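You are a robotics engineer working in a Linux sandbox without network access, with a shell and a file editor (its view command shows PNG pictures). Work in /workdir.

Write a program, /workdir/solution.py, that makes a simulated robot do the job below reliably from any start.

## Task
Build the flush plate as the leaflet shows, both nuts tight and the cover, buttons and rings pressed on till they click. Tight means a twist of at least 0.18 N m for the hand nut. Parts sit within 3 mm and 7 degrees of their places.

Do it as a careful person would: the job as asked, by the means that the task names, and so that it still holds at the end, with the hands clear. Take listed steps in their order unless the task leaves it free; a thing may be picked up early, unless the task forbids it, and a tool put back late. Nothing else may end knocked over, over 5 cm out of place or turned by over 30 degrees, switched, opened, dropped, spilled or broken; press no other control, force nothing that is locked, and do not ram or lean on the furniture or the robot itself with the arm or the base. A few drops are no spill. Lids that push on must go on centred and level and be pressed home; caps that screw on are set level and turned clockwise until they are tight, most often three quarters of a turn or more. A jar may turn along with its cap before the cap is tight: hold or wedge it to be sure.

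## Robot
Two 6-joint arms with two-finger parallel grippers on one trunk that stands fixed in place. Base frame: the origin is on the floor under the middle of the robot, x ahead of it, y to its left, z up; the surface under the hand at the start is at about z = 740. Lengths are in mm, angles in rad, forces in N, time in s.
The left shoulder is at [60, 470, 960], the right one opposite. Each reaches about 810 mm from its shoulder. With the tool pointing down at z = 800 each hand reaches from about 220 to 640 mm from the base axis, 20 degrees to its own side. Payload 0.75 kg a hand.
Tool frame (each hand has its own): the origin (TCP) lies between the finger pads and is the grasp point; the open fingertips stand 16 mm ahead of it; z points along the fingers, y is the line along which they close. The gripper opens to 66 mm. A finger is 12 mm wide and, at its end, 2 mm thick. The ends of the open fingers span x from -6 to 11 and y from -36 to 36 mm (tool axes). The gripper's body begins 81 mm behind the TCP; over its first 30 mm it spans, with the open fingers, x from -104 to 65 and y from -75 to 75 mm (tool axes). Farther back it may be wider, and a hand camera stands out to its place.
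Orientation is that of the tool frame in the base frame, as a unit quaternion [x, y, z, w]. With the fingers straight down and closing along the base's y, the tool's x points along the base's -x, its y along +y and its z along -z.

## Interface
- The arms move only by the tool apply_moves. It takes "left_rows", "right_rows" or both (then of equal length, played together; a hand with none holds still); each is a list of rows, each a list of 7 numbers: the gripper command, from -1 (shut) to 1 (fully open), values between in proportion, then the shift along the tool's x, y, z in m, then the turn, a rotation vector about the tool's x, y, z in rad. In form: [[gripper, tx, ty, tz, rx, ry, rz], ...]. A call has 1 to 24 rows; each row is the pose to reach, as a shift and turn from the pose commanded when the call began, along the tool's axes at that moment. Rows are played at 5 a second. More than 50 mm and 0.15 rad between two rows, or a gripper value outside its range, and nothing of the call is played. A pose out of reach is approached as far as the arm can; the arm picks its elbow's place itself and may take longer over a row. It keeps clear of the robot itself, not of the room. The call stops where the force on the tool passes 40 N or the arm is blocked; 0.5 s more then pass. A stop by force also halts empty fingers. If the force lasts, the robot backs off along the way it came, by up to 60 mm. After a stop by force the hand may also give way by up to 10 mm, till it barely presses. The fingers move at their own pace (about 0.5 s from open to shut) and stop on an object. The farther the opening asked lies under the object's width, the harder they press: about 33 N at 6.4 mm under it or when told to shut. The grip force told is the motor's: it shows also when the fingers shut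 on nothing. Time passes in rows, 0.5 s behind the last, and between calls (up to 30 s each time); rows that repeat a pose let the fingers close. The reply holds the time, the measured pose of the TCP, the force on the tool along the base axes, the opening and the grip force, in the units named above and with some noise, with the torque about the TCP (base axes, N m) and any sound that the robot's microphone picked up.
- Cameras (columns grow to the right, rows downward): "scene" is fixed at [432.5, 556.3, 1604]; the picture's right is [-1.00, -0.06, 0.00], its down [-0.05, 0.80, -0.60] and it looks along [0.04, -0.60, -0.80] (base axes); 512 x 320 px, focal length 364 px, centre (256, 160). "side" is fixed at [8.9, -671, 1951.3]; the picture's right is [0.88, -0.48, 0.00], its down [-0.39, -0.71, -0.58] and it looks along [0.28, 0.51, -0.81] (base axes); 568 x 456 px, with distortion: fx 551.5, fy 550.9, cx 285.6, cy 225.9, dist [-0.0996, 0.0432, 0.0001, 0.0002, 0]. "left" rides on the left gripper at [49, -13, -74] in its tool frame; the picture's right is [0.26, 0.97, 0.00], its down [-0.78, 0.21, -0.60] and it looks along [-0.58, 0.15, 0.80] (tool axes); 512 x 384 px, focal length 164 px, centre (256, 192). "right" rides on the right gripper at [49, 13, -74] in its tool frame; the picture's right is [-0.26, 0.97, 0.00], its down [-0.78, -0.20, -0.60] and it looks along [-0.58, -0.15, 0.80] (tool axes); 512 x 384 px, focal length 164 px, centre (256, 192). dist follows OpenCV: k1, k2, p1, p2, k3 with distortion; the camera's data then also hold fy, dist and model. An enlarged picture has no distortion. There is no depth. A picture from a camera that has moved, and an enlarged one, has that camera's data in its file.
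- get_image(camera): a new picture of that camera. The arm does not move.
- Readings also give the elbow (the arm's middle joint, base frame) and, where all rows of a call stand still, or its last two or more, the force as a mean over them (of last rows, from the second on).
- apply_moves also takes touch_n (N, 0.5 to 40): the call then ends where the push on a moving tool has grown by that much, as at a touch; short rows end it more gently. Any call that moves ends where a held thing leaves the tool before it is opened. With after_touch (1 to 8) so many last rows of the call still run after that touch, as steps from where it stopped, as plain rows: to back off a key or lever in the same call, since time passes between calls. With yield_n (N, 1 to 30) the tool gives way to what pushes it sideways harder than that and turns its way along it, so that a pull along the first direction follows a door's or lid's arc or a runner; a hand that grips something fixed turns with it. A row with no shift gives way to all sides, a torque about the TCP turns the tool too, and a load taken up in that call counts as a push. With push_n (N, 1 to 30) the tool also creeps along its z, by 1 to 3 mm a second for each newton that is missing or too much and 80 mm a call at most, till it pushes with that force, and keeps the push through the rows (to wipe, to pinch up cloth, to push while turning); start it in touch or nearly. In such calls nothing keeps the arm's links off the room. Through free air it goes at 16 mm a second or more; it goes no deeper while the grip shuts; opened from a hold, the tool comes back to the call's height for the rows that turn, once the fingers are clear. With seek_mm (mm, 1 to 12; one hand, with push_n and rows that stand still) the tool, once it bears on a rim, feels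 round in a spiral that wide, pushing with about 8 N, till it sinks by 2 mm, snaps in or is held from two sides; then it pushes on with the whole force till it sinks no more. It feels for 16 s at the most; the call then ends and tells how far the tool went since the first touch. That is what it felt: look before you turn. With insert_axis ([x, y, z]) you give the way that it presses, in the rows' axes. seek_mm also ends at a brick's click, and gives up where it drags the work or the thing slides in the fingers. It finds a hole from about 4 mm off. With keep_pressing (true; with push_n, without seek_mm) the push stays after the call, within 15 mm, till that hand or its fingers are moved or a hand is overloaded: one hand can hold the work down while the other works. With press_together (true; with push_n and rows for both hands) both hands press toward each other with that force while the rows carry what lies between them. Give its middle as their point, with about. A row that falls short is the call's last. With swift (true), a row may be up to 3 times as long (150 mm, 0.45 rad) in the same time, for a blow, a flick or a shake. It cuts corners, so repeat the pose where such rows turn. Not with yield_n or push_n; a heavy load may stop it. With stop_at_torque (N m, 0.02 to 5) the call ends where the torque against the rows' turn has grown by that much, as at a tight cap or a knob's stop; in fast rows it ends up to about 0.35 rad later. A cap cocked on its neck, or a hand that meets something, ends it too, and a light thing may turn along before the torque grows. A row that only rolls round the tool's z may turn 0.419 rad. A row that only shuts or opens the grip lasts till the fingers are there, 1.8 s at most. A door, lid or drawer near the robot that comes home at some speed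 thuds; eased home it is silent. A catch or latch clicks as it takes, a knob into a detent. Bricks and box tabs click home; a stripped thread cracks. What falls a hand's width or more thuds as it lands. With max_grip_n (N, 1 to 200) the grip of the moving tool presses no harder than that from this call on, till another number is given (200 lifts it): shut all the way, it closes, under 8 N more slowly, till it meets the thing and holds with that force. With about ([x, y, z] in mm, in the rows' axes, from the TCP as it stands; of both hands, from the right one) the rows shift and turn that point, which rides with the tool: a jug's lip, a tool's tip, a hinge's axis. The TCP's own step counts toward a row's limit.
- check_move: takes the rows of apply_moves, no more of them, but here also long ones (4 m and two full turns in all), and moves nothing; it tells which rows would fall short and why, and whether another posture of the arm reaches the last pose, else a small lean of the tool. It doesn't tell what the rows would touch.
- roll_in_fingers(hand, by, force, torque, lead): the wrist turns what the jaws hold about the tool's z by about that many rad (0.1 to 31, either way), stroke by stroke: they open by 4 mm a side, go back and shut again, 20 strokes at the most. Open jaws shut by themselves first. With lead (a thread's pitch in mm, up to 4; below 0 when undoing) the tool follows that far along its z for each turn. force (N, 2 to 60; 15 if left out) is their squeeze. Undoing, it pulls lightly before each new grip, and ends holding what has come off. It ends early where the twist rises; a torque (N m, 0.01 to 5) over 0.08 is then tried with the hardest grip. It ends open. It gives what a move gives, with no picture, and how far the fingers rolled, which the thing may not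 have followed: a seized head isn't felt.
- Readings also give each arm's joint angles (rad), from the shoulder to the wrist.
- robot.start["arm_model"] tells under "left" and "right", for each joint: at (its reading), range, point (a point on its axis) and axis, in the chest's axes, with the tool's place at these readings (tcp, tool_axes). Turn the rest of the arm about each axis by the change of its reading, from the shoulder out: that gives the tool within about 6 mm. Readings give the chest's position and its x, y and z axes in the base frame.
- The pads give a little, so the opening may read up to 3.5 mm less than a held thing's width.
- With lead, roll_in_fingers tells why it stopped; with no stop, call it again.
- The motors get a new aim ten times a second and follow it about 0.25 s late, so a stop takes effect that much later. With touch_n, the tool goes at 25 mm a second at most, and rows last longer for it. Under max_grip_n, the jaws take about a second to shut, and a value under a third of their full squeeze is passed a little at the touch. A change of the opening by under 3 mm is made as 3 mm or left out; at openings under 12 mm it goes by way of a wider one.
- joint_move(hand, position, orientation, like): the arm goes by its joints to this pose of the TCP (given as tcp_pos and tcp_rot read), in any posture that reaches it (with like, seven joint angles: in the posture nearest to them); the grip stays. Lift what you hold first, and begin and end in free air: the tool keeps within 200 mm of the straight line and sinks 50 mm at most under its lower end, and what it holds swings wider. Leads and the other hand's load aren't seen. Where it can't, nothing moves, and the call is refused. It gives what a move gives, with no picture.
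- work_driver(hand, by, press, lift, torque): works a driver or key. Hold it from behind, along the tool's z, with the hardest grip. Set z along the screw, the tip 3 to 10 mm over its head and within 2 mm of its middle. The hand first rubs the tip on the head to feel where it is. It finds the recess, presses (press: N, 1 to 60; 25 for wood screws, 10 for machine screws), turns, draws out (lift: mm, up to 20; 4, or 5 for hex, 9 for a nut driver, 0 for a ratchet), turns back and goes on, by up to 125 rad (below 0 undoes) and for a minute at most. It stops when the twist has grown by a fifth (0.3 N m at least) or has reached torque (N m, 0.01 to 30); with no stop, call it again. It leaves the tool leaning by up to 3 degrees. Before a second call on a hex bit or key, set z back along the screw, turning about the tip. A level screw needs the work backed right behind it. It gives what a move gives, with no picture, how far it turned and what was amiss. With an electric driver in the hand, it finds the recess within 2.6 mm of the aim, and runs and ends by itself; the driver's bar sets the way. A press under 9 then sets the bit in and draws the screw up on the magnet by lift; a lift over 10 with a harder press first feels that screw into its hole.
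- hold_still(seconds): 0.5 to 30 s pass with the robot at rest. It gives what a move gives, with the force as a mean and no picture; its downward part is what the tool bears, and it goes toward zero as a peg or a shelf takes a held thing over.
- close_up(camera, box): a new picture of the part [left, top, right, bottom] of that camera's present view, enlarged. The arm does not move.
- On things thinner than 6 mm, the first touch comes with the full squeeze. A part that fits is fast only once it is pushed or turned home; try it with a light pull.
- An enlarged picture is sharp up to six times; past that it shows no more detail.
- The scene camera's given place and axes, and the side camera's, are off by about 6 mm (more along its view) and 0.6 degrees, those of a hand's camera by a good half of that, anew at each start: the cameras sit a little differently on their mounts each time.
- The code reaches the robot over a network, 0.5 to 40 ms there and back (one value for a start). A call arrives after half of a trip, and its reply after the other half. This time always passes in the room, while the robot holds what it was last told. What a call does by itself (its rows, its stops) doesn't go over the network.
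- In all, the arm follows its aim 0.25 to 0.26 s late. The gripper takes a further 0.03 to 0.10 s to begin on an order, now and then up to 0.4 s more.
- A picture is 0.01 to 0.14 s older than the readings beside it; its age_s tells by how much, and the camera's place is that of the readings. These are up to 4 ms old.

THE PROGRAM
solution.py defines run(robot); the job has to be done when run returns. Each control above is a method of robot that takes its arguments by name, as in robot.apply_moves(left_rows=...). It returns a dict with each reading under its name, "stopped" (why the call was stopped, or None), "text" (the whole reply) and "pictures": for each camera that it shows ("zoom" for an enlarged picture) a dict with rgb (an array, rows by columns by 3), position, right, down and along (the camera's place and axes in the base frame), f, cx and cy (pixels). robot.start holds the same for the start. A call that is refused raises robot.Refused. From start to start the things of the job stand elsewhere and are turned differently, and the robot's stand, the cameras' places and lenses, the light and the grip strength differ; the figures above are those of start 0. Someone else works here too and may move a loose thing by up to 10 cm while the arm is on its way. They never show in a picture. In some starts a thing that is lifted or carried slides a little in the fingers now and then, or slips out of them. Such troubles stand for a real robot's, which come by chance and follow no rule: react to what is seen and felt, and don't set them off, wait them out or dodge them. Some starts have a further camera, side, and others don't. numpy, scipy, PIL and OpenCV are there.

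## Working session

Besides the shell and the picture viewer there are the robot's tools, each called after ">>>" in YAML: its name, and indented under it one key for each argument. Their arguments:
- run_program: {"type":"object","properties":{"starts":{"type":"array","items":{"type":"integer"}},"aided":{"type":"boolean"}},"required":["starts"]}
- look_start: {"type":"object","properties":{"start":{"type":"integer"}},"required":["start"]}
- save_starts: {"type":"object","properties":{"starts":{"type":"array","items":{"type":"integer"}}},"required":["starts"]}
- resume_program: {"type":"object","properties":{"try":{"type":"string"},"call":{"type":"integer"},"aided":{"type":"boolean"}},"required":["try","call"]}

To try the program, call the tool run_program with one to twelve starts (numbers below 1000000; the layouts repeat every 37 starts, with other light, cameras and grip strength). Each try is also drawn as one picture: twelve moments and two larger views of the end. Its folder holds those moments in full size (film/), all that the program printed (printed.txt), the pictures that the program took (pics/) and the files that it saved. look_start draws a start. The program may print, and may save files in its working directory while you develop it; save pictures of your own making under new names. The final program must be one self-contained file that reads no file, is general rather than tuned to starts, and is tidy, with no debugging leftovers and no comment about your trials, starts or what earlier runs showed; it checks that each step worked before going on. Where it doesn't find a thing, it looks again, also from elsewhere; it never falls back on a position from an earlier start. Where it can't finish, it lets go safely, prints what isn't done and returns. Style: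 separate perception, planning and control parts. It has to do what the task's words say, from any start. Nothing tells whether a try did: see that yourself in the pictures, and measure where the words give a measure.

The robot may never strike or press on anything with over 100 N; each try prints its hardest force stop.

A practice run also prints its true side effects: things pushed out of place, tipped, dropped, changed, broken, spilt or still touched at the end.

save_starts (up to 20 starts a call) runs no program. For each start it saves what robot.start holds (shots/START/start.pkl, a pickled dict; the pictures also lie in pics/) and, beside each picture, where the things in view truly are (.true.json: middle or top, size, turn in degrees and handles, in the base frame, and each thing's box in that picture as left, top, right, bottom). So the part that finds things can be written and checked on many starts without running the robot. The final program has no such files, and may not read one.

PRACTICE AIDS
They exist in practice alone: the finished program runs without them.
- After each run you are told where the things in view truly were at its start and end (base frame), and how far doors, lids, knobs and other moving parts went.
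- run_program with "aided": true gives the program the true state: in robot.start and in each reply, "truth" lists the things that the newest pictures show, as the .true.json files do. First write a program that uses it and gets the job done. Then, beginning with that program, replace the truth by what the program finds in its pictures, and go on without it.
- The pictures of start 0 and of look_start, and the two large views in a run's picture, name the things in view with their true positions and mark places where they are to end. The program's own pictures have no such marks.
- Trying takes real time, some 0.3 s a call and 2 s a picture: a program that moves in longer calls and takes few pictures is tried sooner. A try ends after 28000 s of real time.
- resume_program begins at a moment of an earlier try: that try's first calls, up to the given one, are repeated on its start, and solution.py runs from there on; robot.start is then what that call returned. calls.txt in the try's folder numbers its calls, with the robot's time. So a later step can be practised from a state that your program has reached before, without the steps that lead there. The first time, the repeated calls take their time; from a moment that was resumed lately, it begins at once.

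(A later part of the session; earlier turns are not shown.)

View /tmp/s2.png

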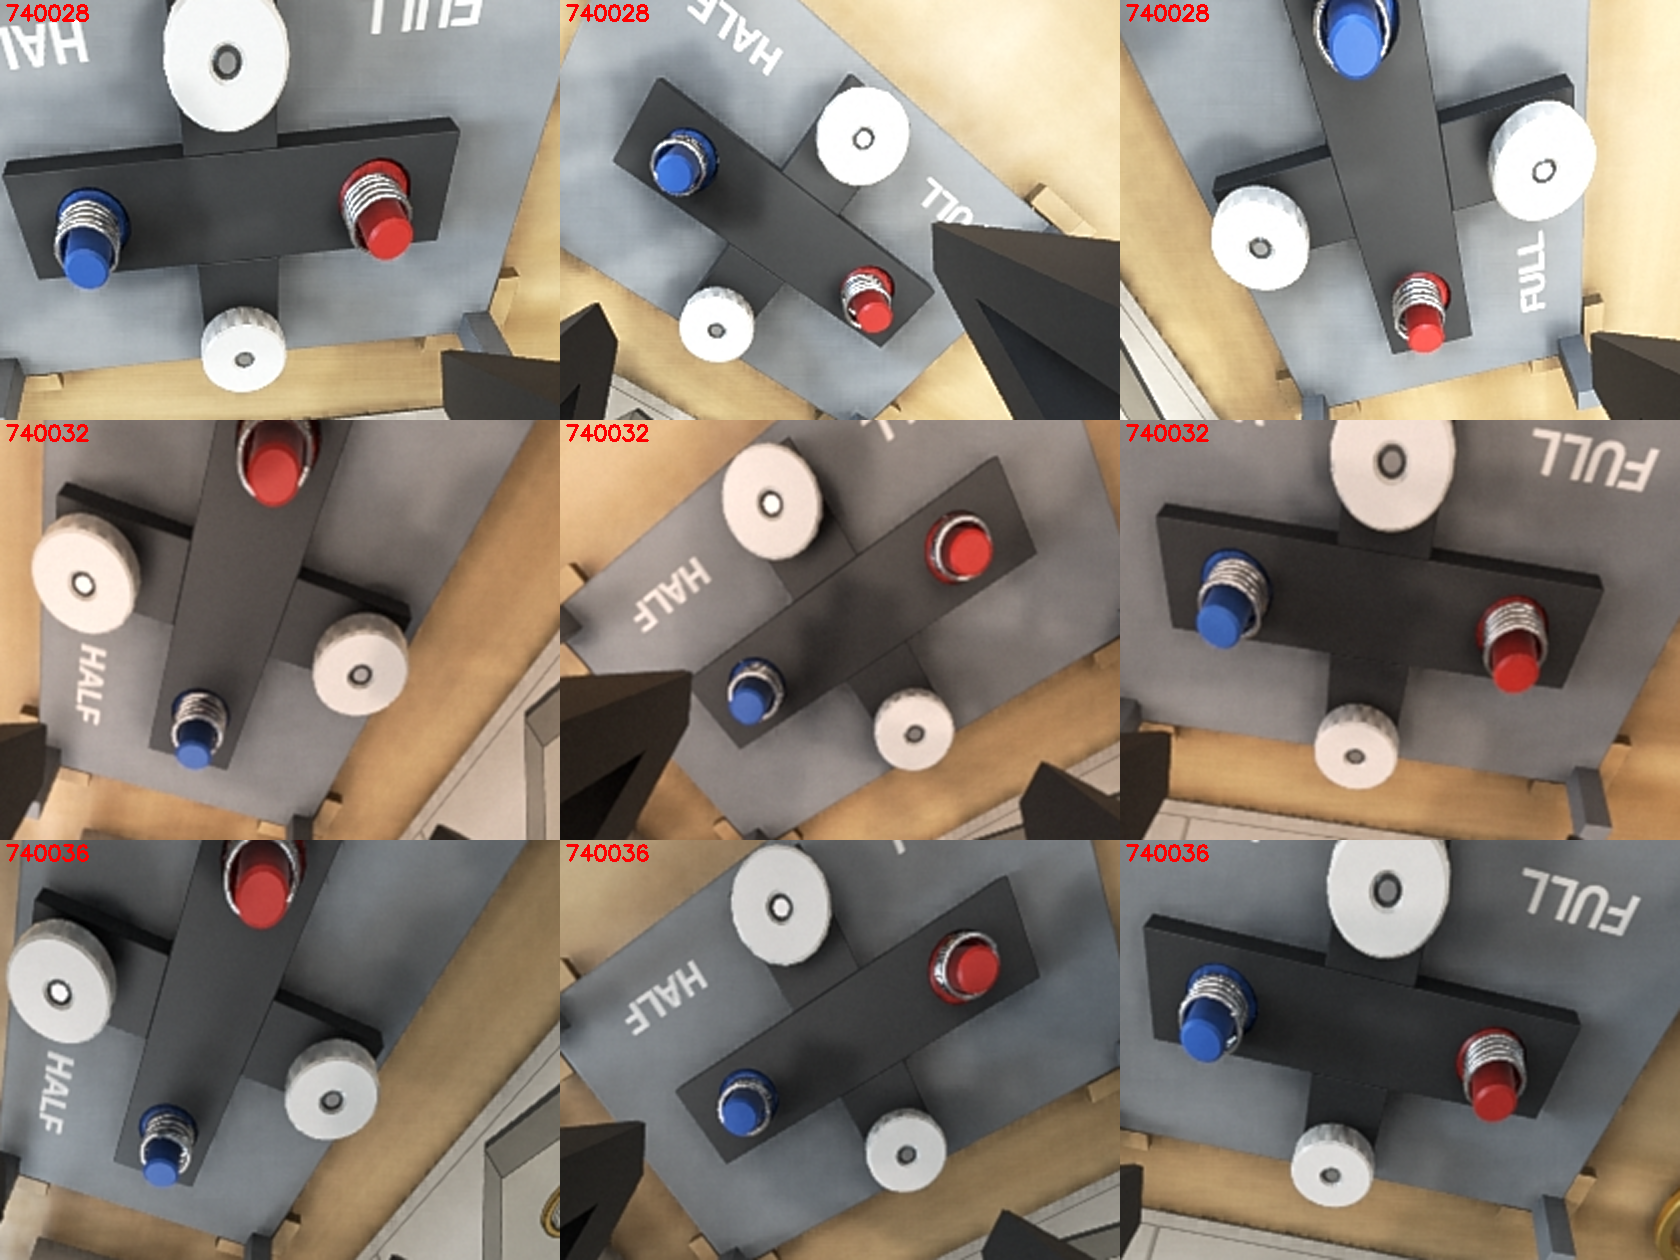

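>>> run_program:
  starts: [555035,555026,555021,555024,555005,555004,555020,555016]

```text
start 555035: the program ran to its end; ended at 1226 s after 909 calls; force stops 0; side effects: none; picture: runs/064_start555035/film.png
truly, at the start (base frame, mm): cross brace middle [607.0, 155.0, 764.0], turned -90.0 degrees; red push rod middle [378.0, -189.0, 766.0], turned 179.0 degrees; return spring middle [435.0, 34.0, 756.0], turned 170.0 degrees; blue push rod middle [365.0, 198.0, 766.0], turned -171.0 degrees; return spring middle [525.0, 228.0, 756.0], turned 58.0 degrees; hand nut middle [367.0, 30.0, 757.0], turned -104.0 degrees; large flush button middle [338.0, -46.0, 761.0], turned -76.0 degrees; hand nut middle [488.0, 153.0, 757.0], turned 29.0 degrees; small flush button middle [330.0, -297.0, 761.0], turned 48.0 degrees; cover plate middle [496.0, -319.0, 767.0], turned -90.0 degrees; large trim ring middle [407.0, 108.0, 754.0], turned 129.0 degrees; small trim ring middle [335.0, -393.0, 754.0], turned -151.0 degrees; flush plate leaflet middle [634.0, -155.0, 897.0], turned -90.0 degrees; back plate middle [472.0, -85.0, 769.0], turned -90.0 degrees; flush plate board middle [502.0, -95.0, 749.0], turned -90.0 degrees; guest soap middle [385.0, -480.0, 751.0], turned -90.0 degrees
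truly, at the end (base frame, mm): cross brace middle [474.0, -82.0, 762.0], turned -90.0 degrees; return spring middle [474.0, -40.0, 774.0], turned 154.0 degrees; blue push rod middle [473.0, -123.0, 774.0], turned 40.0 degrees; return spring middle [473.0, -124.0, 774.0], turned -92.0 degrees; hand nut middle [516.0, -82.0, 775.0], turned -155.0 degrees; large flush button middle [474.0, -40.0, 793.0], turned -91.0 degrees; hand nut middle [432.0, -82.0, 775.0], turned -27.0 degrees; small flush button middle [473.0, -123.0, 793.0], turned 63.0 degrees; cover plate middle [474.0, -82.0, 777.0], turned -90.0 degrees; large trim ring middle [474.0, -40.0, 796.0], turned 97.0 degrees; small trim ring middle [473.0, -124.0, 796.0], turned -121.0 degrees; guest soap middle [385.0, -480.0, 751.0], turned -90.0 degrees; lip balm tin middle [468.0, -480.0, 750.0], turned -90.0 degrees; green guest tray left front ear middle [372.0, -608.0, 741.0], turned to -0.0 degrees (shut 90.0, open 0.0); green guest tray left inner wall middle [448.0, -562.0, 741.0], turned to -0.0 degrees (shut 90.0, open 0.0); green guest tray left wall top middle [448.0, -585.0, 741.0], turned to -0.0 degrees (shut 90.0, open 0.0)
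truly, parts that move: green guest tray left inner wall turns from 90 (shut) to 0 (open) degrees: -0 at the start, -0 to -0 on the way, -0 at the end; green guest tray left front ear turns from 90 (shut) to 0 (open) degrees: -0 at the start, -0 to -0 on the way, -0 at the end; green guest tray left wall top turns from 90 (shut) to 0 (open) degrees: -0 at the start, -0 to -0 on the way, -0 at the end
Trying again: the spring on the blue rod does not go in.
The flush plate is built.

start 555026: the program ran to its end; ended at 1394 s after 979 calls; force stops 0; side effects: none; picture: runs/064_start555026/film.png
truly, at the start (base frame, mm): cross brace middle [707.0, 305.0, 764.0], turned -90.0 degrees; red push rod middle [462.0, 41.0, 766.0], turned -118.0 degrees; return spring middle [448.0, 105.0, 756.0], turned 100.0 degrees; blue push rod middle [519.0, 234.0, 766.0], turned 66.0 degrees; return spring middle [499.0, 378.0, 756.0], turned 17.0 degrees; hand nut middle [475.0, 253.0, 757.0], turned -145.0 degrees; large flush button middle [424.0, -59.0, 761.0], turned 139.0 degrees; hand nut middle [591.0, 372.0, 757.0], turned 126.0 degrees; small flush button middle [447.0, -170.0, 761.0], turned 134.0 degrees; cover plate middle [596.0, -169.0, 767.0], turned -90.0 degrees; large trim ring middle [600.0, 261.0, 754.0], turned -115.0 degrees; small trim ring middle [443.0, -244.0, 754.0], turned -66.0 degrees; back plate middle [572.0, 65.0, 769.0], turned -90.0 degrees; flush plate board middle [602.0, 55.0, 749.0], turned -90.0 degrees; guest soap middle [485.0, -330.0, 751.0], turned -90.0 degrees; flush plate leaflet middle [734.0, -5.0, 897.0], turned -90.0 degrees
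truly, at the end (base frame, mm): cross brace middle [571.0, 68.0, 762.0], turned -90.0 degrees; red push rod middle [570.0, 110.0, 774.0], turned -98.0 degrees; return spring middle [570.0, 110.0, 774.0], turned 115.0 degrees; blue push rod middle [563.0, 13.0, 784.0], turned 30.0 degrees; hand nut middle [528.0, 68.0, 775.0], turned 168.0 degrees; large flush button middle [570.0, 110.0, 793.0], turned 172.0 degrees; hand nut middle [612.0, 68.0, 775.0], turned 86.0 degrees; small flush button middle [569.0, 22.0, 800.0], turned 39.0 degrees; cover plate middle [570.0, 68.0, 777.0], turned -90.0 degrees; large trim ring middle [570.0, 110.0, 796.0], turned -130.0 degrees; small trim ring middle [568.0, 22.0, 800.0], turned -151.0 degrees; guest soap middle [485.0, -330.0, 751.0], turned -90.0 degrees; green guest tray left front ear middle [472.0, -458.0, 741.0], turned to -0.0 degrees (shut 90.0, open 0.0); green guest tray left inner wall middle [548.0, -412.0, 741.0], turned to -0.0 degrees (shut 90.0, open 0.0); green guest tray left wall top middle [548.0, -435.0, 741.0], turned to -0.0 degrees (shut 90.0, open 0.0); green guest tray front wall middle [471.0, -585.0, 741.0], turned to -0.0 degrees (shut 90.0, open 0.0)
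truly, parts that move: green guest tray left inner wall turns from 90 (shut) to 0 (open) degrees: -0 at the start, -0 to -0 on the way, -0 at the end; green guest tray left front ear turns from 90 (shut) to 0 (open) degrees: -0 at the start, -0 to -0 on the way, -0 at the end; green guest tray left wall top turns from 90 (shut) to 0 (open) degrees: -0 at the start, -0 to -0 on the way, -0 at the end; green guest tray front wall turns from 90 (shut) to 0 (open) degrees: -0 at the start, -0 to -0 on the way, -0 at the end
Trying again: the small trim ring is not where it was expected.
Not done: the small trim ring is nowhere to be seen. Still to fit: small trim ring.

start 555021: the program ran to its end; ended at 1223 s after 946 calls; force stops 0; side effects: none; picture: runs/064_start555021/film.png
truly, at the start (base frame, mm): cross brace middle [557.0, 255.0, 764.0], turned -90.0 degrees; red push rod middle [264.0, 20.0, 766.0], turned 38.0 degrees; return spring middle [315.0, 65.0, 756.0], turned -81.0 degrees; blue push rod middle [325.0, 189.0, 766.0], turned -143.0 degrees; return spring middle [328.0, 321.0, 756.0], turned -1.0 degrees; hand nut middle [293.0, -23.0, 757.0], turned -84.0 degrees; large flush button middle [282.0, -137.0, 761.0], turned -111.0 degrees; hand nut middle [302.0, 137.0, 757.0], turned -132.0 degrees; small flush button middle [288.0, -203.0, 761.0], turned 77.0 degrees; cover plate middle [446.0, -219.0, 767.0], turned -90.0 degrees; large trim ring middle [432.0, 187.0, 754.0], turned 8.0 degrees; small trim ring middle [322.0, -281.0, 754.0], turned -90.0 degrees; flush plate leaflet middle [584.0, -55.0, 897.0], turned -90.0 degrees; back plate middle [422.0, 15.0, 769.0], turned -90.0 degrees; flush plate board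 middle [452.0, 5.0, 749.0], turned -90.0 degrees; guest soap middle [335.0, -380.0, 751.0], turned -90.0 degrees
truly, at the end (base frame, mm): cross brace middle [423.0, 16.0, 762.0], turned -90.0 degrees; red push rod middle [423.0, 58.0, 774.0], turned 55.0 degrees; return spring middle [423.0, 58.0, 774.0], turned -73.0 degrees; blue push rod middle [423.0, -26.0, 774.0], turned -140.0 degrees; return spring middle [423.0, -26.0, 774.0], turned 6.0 degrees; hand nut middle [465.0, 16.0, 775.0], turned -99.0 degrees; large flush button middle [423.0, 58.0, 793.0], turned -82.0 degrees; hand nut middle [381.0, 16.0, 775.0], turned -155.0 degrees; small flush button middle [423.0, -26.0, 793.0], turned 78.0 degrees; cover plate middle [423.0, 16.0, 777.0], turned -90.0 degrees; large trim ring middle [423.0, 58.0, 796.0], turned -5.0 degrees; small trim ring middle [423.0, -26.0, 796.0], turned -75.0 degrees; guest soap middle [335.0, -380.0, 751.0], turned -90.0 degrees; lip balm tin middle [418.0, -380.0, 750.0], turned -90.0 degrees; green guest tray left front ear middle [322.0, -508.0, 741.0], turned to -0.0 degrees (shut 90.0, open 0.0); green guest tray left inner wall middle [398.0, -462.0, 741.0], turned to -0.0 degrees (shut 90.0, open 0.0)
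truly, parts that move: green guest tray left inner wall turns from 90 (shut) to 0 (open) degrees: -0 at the start, -0 to -0 on the way, -0 at the end; green guest tray left front ear turns from 90 (shut) to 0 (open) degrees: -0 at the start, -0 to -0 on the way, -0 at the end
Trying again: the right arm did not get through: stopped in row 8 (right hand): the held thing left the tool; the commanded pose is now the measured one.
The flush plate is built.

start 555024: the program ran to its end; ended at 1037 s after 818 calls; force stops 0; side effects: none; picture: runs/064_start555024/film.png
truly, at the start (base frame, mm): cross brace middle [557.0, 155.0, 764.0], turned -90.0 degrees; red push rod middle [407.0, 31.0, 766.0], turned 175.0 degrees; return spring middle [284.0, -10.0, 756.0], turned -164.0 degrees; blue push rod middle [399.0, 99.0, 766.0], turned -121.0 degrees; return spring middle [283.0, 46.0, 756.0], turned 58.0 degrees; hand nut middle [272.0, 106.0, 757.0], turned 44.0 degrees; large flush button middle [334.0, -279.0, 761.0], turned -150.0 degrees; hand nut middle [361.0, 166.0, 757.0], turned 47.0 degrees; small flush button middle [311.0, -133.0, 761.0], turned -154.0 degrees; cover plate middle [446.0, -319.0, 767.0], turned -90.0 degrees; large trim ring middle [438.0, 184.0, 754.0], turned -119.0 degrees; small trim ring middle [322.0, -381.0, 754.0], turned -90.0 degrees; flush plate leaflet middle [583.0, -155.0, 897.0], turned -90.0 degrees; back plate middle [422.0, -85.0, 769.0], turned -90.0 degrees; flush plate board middle [452.0, -95.0, 749.0], turned -90.0 degrees; guest soap middle [335.0, -480.0, 751.0], turned -90.0 degrees
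truly, at the end (base frame, mm): cross brace middle [419.0, -85.0, 762.0], turned 90.0 degrees; red push rod middle [419.0, -43.0, 774.0], turned 158.0 degrees; return spring middle [418.0, -44.0, 774.0], turned -177.0 degrees; blue push rod middle [419.0, -128.0, 774.0], turned -154.0 degrees; return spring middle [419.0, -128.0, 774.0], turned 28.0 degrees; hand nut middle [461.0, -85.0, 775.0], turned -21.0 degrees; large flush button middle [419.0, -43.0, 793.0], turned -134.0 degrees; hand nut middle [377.0, -85.0, 775.0], turned 4.0 degrees; small flush button middle [419.0, -128.0, 793.0], turned -154.0 degrees; cover plate middle [419.0, -85.0, 777.0], turned -90.0 degrees; large trim ring middle [419.0, -43.0, 796.0], turned -149.0 degrees; small trim ring middle [419.0, -127.0, 796.0], turned -60.0 degrees; guest soap middle [335.0, -480.0, 751.0], turned -90.0 degrees; lip balm tin middle [418.0, -480.0, 750.0], turned -90.0 degrees; hand lotion middle [505.0, -480.0, 776.0], turned -90.0 degrees; green guest tray left inner wall middle [398.0, -562.0, 741.0], turned to -0.0 degrees (shut 90.0, open 0.0)
truly, parts that move: green guest tray left inner wall turns from 90 (shut) to 0 (open) degrees: -0 at the start, -0 to -0 on the way, -0 at the end
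Trying again: the place for the cross brace is out of reach as it is held.
Trying again: the left arm did not get through: stopped in row 5 (left hand): the held thing left the tool; the commanded pose is now the measured one.
The flush plate is built.

start 555005: the program ran to its end; ended at 1035 s after 746 calls; force stops 0; side effects: none; picture: runs/064_start555005/film.png
truly, at the start (base frame, mm): cross brace middle [607.0, 305.0, 764.0], turned -90.0 degrees; red push rod middle [387.0, 266.0, 766.0], turned 129.0 degrees; return spring middle [479.0, 349.0, 756.0], turned -148.0 degrees; blue push rod middle [319.0, 224.0, 766.0], turned 79.0 degrees; return spring middle [370.0, 152.0, 756.0], turned 63.0 degrees; hand nut middle [357.0, 105.0, 757.0], turned -11.0 degrees; large flush button middle [331.0, -25.0, 761.0], turned 92.0 degrees; hand nut middle [483.0, 295.0, 757.0], turned -178.0 degrees; small flush button middle [327.0, -318.0, 752.0], turned -68.0 degrees; cover plate middle [496.0, -169.0, 767.0], turned -90.0 degrees; large trim ring middle [343.0, 372.0, 754.0], turned -59.0 degrees; small trim ring middle [326.0, -217.0, 754.0], turned -103.0 degrees; back plate middle [472.0, 65.0, 769.0], turned -90.0 degrees; flush plate board middle [502.0, 55.0, 749.0], turned -90.0 degrees; flush plate leaflet middle [634.0, -5.0, 897.0], turned -90.0 degrees; guest soap middle [385.0, -330.0, 751.0], turned -90.0 degrees
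truly, at the end (base frame, mm): cross brace middle [472.0, 67.0, 762.0], turned -90.0 degrees; red push rod middle [472.0, 109.0, 774.0], turned 113.0 degrees; return spring middle [472.0, 24.0, 774.0], turned -179.0 degrees; blue push rod middle [472.0, 24.0, 774.0], turned 78.0 degrees; return spring middle [472.0, 109.0, 774.0], turned 62.0 degrees; hand nut middle [514.0, 67.0, 775.0], turned -51.0 degrees; large flush button middle [472.0, 109.0, 793.0], turned 107.0 degrees; hand nut middle [430.0, 67.0, 775.0], turned 135.0 degrees; small flush button middle [472.0, 24.0, 793.0], turned 7.0 degrees; cover plate middle [472.0, 67.0, 777.0], turned -90.0 degrees; large trim ring middle [472.0, 109.0, 796.0], turned -60.0 degrees; small trim ring middle [472.0, 25.0, 796.0], turned -133.0 degrees; guest soap middle [385.0, -330.0, 751.0], turned -90.0 degrees; green guest tray left front ear middle [372.0, -458.0, 741.0], turned to -0.0 degrees (shut 90.0, open 0.0); green guest tray left inner wall middle [448.0, -412.0, 741.0], turned to -0.0 degrees (shut 90.0, open 0.0); green guest tray left wall top middle [448.0, -435.0, 741.0], turned to -0.0 degrees (shut 90.0, open 0.0)
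truly, parts that move: green guest tray left inner wall turns from 90 (shut) to 0 (open) degrees: -0 at the start, -0 to -0 on the way, -0 at the end; green guest tray left front ear turns from 90 (shut) to 0 (open) degrees: -0 at the start, -0 to -0 on the way, -0 at the end; green guest tray left wall top turns from 90 (shut) to 0 (open) degrees: -0 at the start, -0 to -0 on the way, -0 at the end
The flush plate is built.

start 555004: the program ran to its end; ended at 974 s after 735 calls; force stops 0; side effects: none; picture: runs/064_start555004/film.png
truly, at the start (base frame, mm): cross brace middle [657.0, 305.0, 764.0], turned -90.0 degrees; red push rod middle [373.0, -18.0, 766.0], turned 80.0 degrees; return spring middle [365.0, 255.0, 756.0], turned -89.0 degrees; blue push rod middle [370.0, 131.0, 766.0], turned -127.0 degrees; return spring middle [488.0, 251.0, 756.0], turned 142.0 degrees; hand nut middle [410.0, 155.0, 757.0], turned 141.0 degrees; large flush button middle [408.0, 60.0, 761.0], turned 150.0 degrees; hand nut middle [368.0, 304.0, 757.0], turned -179.0 degrees; small flush button middle [421.0, -17.0, 761.0], turned -96.0 degrees; cover plate middle [546.0, -169.0, 767.0], turned -90.0 degrees; large trim ring middle [550.0, 258.0, 754.0], turned -70.0 degrees; small trim ring middle [383.0, -231.0, 754.0], turned -138.0 degrees; back plate middle [522.0, 65.0, 769.0], turned -90.0 degrees; flush plate board middle [552.0, 55.0, 749.0], turned -90.0 degrees; flush plate leaflet middle [684.0, -5.0, 897.0], turned -90.0 degrees; guest soap middle [435.0, -330.0, 751.0], turned -90.0 degrees
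truly, at the end (base frame, mm): cross brace middle [521.0, 68.0, 762.0], turned -90.0 degrees; red push rod middle [521.0, 110.0, 774.0], turned 95.0 degrees; blue push rod middle [521.0, 26.0, 774.0], turned -141.0 degrees; return spring middle [520.0, 26.0, 774.0], turned 161.0 degrees; hand nut middle [563.0, 68.0, 775.0], turned 122.0 degrees; large flush button middle [521.0, 110.0, 793.0], turned 164.0 degrees; hand nut middle [479.0, 68.0, 775.0], turned 136.0 degrees; small flush button middle [521.0, 26.0, 793.0], turned -96.0 degrees; cover plate middle [521.0, 68.0, 777.0], turned -90.0 degrees; large trim ring middle [521.0, 110.0, 796.0], turned -100.0 degrees; small trim ring middle [521.0, 26.0, 796.0], turned -49.0 degrees; guest soap middle [435.0, -330.0, 751.0], turned -90.0 degrees; green guest tray left front ear middle [422.0, -458.0, 741.0], turned to -0.0 degrees (shut 90.0, open 0.0); green guest tray left inner wall middle [498.0, -412.0, 741.0], turned to -0.0 degrees (shut 90.0, open 0.0); green guest tray left wall top middle [498.0, -435.0, 741.0], turned to -0.0 degrees (shut 90.0, open 0.0); green guest tray left outer wall middle [498.0, -458.0, 741.0], turned to 0.0 degrees (shut 90.0, open 0.0)
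truly, parts that move: green guest tray left inner wall turns from 90 (shut) to 0 (open) degrees: -0 at the start, -0 to -0 on the way, -0 at the end; green guest tray left front ear turns from 90 (shut) to 0 (open) degrees: -0 at the start, -0 to -0 on the way, -0 at the end; green guest tray left wall top turns from 90 (shut) to 0 (open) degrees: -0 at the start, -0 to -0 on the way, -0 at the end; green guest tray front wall turns from 90 (shut) to 0 (open) degrees: -0 at the start, -0 to -0 on the way, -0 at the end; green guest tray left outer wall turns from 90 (shut) to 0 (open) degrees: 0 at the start, 0 to 0 on the way, 0 at the end
The flush plate is built.

start 555020: the program ran to its end; ended at 1125 s after 847 calls; force stops 0; side effects: none; picture: runs/064_start555020/film.png
truly, at the start (base frame, mm): cross brace middle [657.0, 155.0, 764.0], turned -90.0 degrees; red push rod middle [377.0, 34.0, 766.0], turned -62.0 degrees; return spring middle [533.0, 159.0, 756.0], turned 134.0 degrees; blue push rod middle [389.0, -4.0, 766.0], turned -26.0 degrees; return spring middle [512.0, 114.0, 756.0], turned 40.0 degrees; hand nut middle [375.0, -105.0, 757.0], turned -156.0 degrees; large flush button middle [373.0, -196.0, 761.0], turned 152.0 degrees; hand nut middle [486.0, 166.0, 757.0], turned -2.0 degrees; small flush button middle [371.0, -483.0, 752.0], turned -80.0 degrees; cover plate middle [546.0, -319.0, 767.0], turned -90.0 degrees; large trim ring middle [567.0, 80.0, 754.0], turned -90.0 degrees; small trim ring middle [383.0, -368.0, 754.0], turned 13.0 degrees; guest soap middle [435.0, -480.0, 751.0], turned -90.0 degrees; lip balm tin middle [518.0, -480.0, 750.0], turned -90.0 degrees; flush plate leaflet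 middle [684.0, -155.0, 897.0], turned -90.0 degrees; hand lotion middle [605.0, -480.0, 776.0], turned -90.0 degrees
truly, at the end (base frame, mm): cross brace middle [520.0, -86.0, 762.0], turned 90.0 degrees; red push rod middle [520.0, -44.0, 774.0], turned -70.0 degrees; return spring middle [520.0, -129.0, 774.0], turned 89.0 degrees; blue push rod middle [520.0, -128.0, 774.0], turned -42.0 degrees; return spring middle [519.0, -45.0, 774.0], turned 56.0 degrees; hand nut middle [562.0, -86.0, 775.0], turned 173.0 degrees; large flush button middle [520.0, -44.0, 793.0], turned 168.0 degrees; hand nut middle [478.0, -86.0, 775.0], turned 29.0 degrees; small flush button middle [520.0, -128.0, 793.0], turned -34.0 degrees; cover plate middle [520.0, -86.0, 777.0], turned -90.0 degrees; large trim ring middle [520.0, -44.0, 796.0], turned -91.0 degrees; small trim ring middle [520.0, -128.0, 796.0], turned 43.0 degrees; guest soap middle [435.0, -480.0, 751.0], turned -90.0 degrees; lip balm tin middle [518.0, -480.0, 750.0], turned -90.0 degrees; green guest tray left front ear middle [422.0, -608.0, 741.0], turned to -0.0 degrees (shut 90.0, open 0.0); green guest tray left inner wall middle [498.0, -562.0, 741.0], turned to -0.0 degrees (shut 90.0, open 0.0)
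truly, parts that move: green guest tray left inner wall turns from 90 (shut) to 0 (open) degrees: -0 at the start, -0 to -0 on the way, -0 at the end; green guest tray left front ear turns from 90 (shut) to 0 (open) degrees: -0 at the start, -0 to -0 on the way, -0 at the end
The flush plate is built.

start 555016: the program ran to its end; ended at 1202 s after 936 calls; force stops 0; side effects: none; picture: runs/064_start555016/film.png
truly, at the start (base frame, mm): cross brace middle [657.0, 155.0, 764.0], turned -90.0 degrees; red push rod middle [552.0, 177.0, 766.0], turned -176.0 degrees; return spring middle [376.0, 216.0, 756.0], turned 54.0 degrees; blue push rod middle [567.0, 143.0, 766.0], turned 104.0 degrees; return spring middle [401.0, 116.0, 756.0], turned -156.0 degrees; hand nut middle [501.0, 225.0, 757.0], turned 36.0 degrees; large flush button middle [387.0, -187.0, 761.0], turned -120.0 degrees; hand nut middle [406.0, -96.0, 757.0], turned -102.0 degrees; small flush button middle [372.0, -317.0, 761.0], turned 39.0 degrees; cover plate middle [546.0, -319.0, 767.0], turned -90.0 degrees; large trim ring middle [501.0, 133.0, 754.0], turned -6.0 degrees; small trim ring middle [427.0, -405.0, 754.0], turned 46.0 degrees; flush plate leaflet middle [683.0, -155.0, 897.0], turned -90.0 degrees; back plate middle [522.0, -85.0, 769.0], turned -90.0 degrees; guest soap middle [435.0, -480.0, 751.0], turned -90.0 degrees; flush plate board middle [552.0, -95.0, 749.0], turned -90.0 degrees
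truly, at the end (base frame, mm): cross brace middle [517.0, -86.0, 762.0], turned -90.0 degrees; red push rod middle [518.0, -44.0, 774.0], turned -172.0 degrees; blue push rod middle [518.0, -129.0, 774.0], turned 60.0 degrees; return spring middle [517.0, -44.0, 774.0], turned -171.0 degrees; hand nut middle [476.0, -86.0, 775.0], turned 63.0 degrees; large flush button middle [518.0, -44.0, 793.0], turned -137.0 degrees; hand nut middle [560.0, -86.0, 775.0], turned -142.0 degrees; small flush button middle [518.0, -129.0, 793.0], turned 54.0 degrees; cover plate middle [518.0, -86.0, 777.0], turned -90.0 degrees; large trim ring middle [518.0, -44.0, 796.0], turned 9.0 degrees; small trim ring middle [518.0, -128.0, 796.0], turned 76.0 degrees; guest soap middle [435.0, -480.0, 751.0], turned -90.0 degrees; lip balm tin middle [518.0, -480.0, 750.0], turned -90.0 degrees; green guest tray left front ear middle [422.0, -608.0, 741.0], turned to -0.0 degrees (shut 90.0, open 0.0); green guest tray left inner wall middle [498.0, -562.0, 741.0], turned to -0.0 degrees (shut 90.0, open 0.0); green guest tray left wall top middle [498.0, -585.0, 741.0], turned to -0.0 degrees (shut 90.0, open 0.0)
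truly, parts that move: green guest tray left inner wall turns from 90 (shut) to 0 (open) degrees: -0 at the start, -0 to -0 on the way, -0 at the end; green guest tray left front ear turns from 90 (shut) to 0 (open) degrees: -0 at the start, -0 to -0 on the way, -0 at the end; green guest tray left wall top turns from 90 (shut) to 0 (open) degrees: -0 at the start, -0 to -0 on the way, -0 at the end
Trying again: the far hand nut is not where it was expected.
The flush plate is built.
```

```bash
cd /workdir && cat runs/064_start555026/printed.txt && ls runs/064_start555026/pics | tail -60 | tr '\n' ' '; echo; cat dev/t53.py; tail -260 runs/064_start555026/calls.txt | cut -c1-200 | head -20
```

```text
Trying again: the small trim ring is not where it was expected.
Not done: the small trim ring is nowhere to be seen. Still to fit: small trim ring.
959_left.json 959_left.png 960_zoom.json 960_zoom.png 962_left.json 962_left.png 963_zoom.json 963_zoom.png 965_left.json 965_left.png 966_zoom.json 966_zoom.png 968_left.json 968_left.png 969_zoom.json 969_zoom.png 972_left.json 972_left.png 973_zoom.json 973_zoom.png 976_left.json 976_left.png 977_zoom.json 977_zoom.png 978_zoom.json 978_zoom.png 979_zoom.json 979_zoom.png 980_zoom.json 980_zoom.png 982_left.json 982_left.png 983_zoom.json 983_zoom.png 984_zoom.json 984_zoom.png 985_zoom.json 985_zoom.png 986_zoom.json 986_zoom.png 988_left.json 988_left.png 989_zoom.json 989_zoom.png 990_zoom.json 990_zoom.png 991_zoom.json 991_zoom.png 992_zoom.json 992_zoom.png 994_left.json 994_left.png 995_zoom.json 995_zoom.png 996_zoom.json 996_zoom.png 997_zoom.json 997_zoom.png 998_zoom.json 998_zoom.png 
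import sys,cv2,glob,numpy as np
ims=[]
for n in sys.argv[2:]:
    f=glob.glob('/workdir/runs/%s/pics/%03d_*.png'%(sys.argv[1],int(n)))[0]; im=cv2.resize(cv2.imread(f),(400,300),interpolation=cv2.INTER_AREA); cv2.putText(im,n,(5,20),0,.7,(0,0,255),2); ims.append(im)
while len(ims)%4: ims.append(0*ims[0])
cv2.imwrite('/tmp/s.png',np.vstack([np.hstack(ims[k:k+4]) for k in range(0,len(ims),4)]))
720 1053.0 s get_image
721 1053.0 s close_up
722 1054.6 s apply_moves
723 1055.7 s apply_moves
724 1055.8 s get_image
725 1055.8 s close_up
726 1055.8 s close_up
727 1057.7 s apply_moves
728 1058.6 s apply_moves
729 1059.5 s apply_moves
730 1060.4 s apply_moves
731 1061.3 s apply_moves
732 1062.3 s apply_moves
733 1063.2 s apply_moves
734 1064.1 s apply_moves
735 1065.0 s apply_moves
736 1069.8 s apply_moves
737 1070.7 s apply_moves
738 1070.7 s get_image
739 1070.7 s close_up
```

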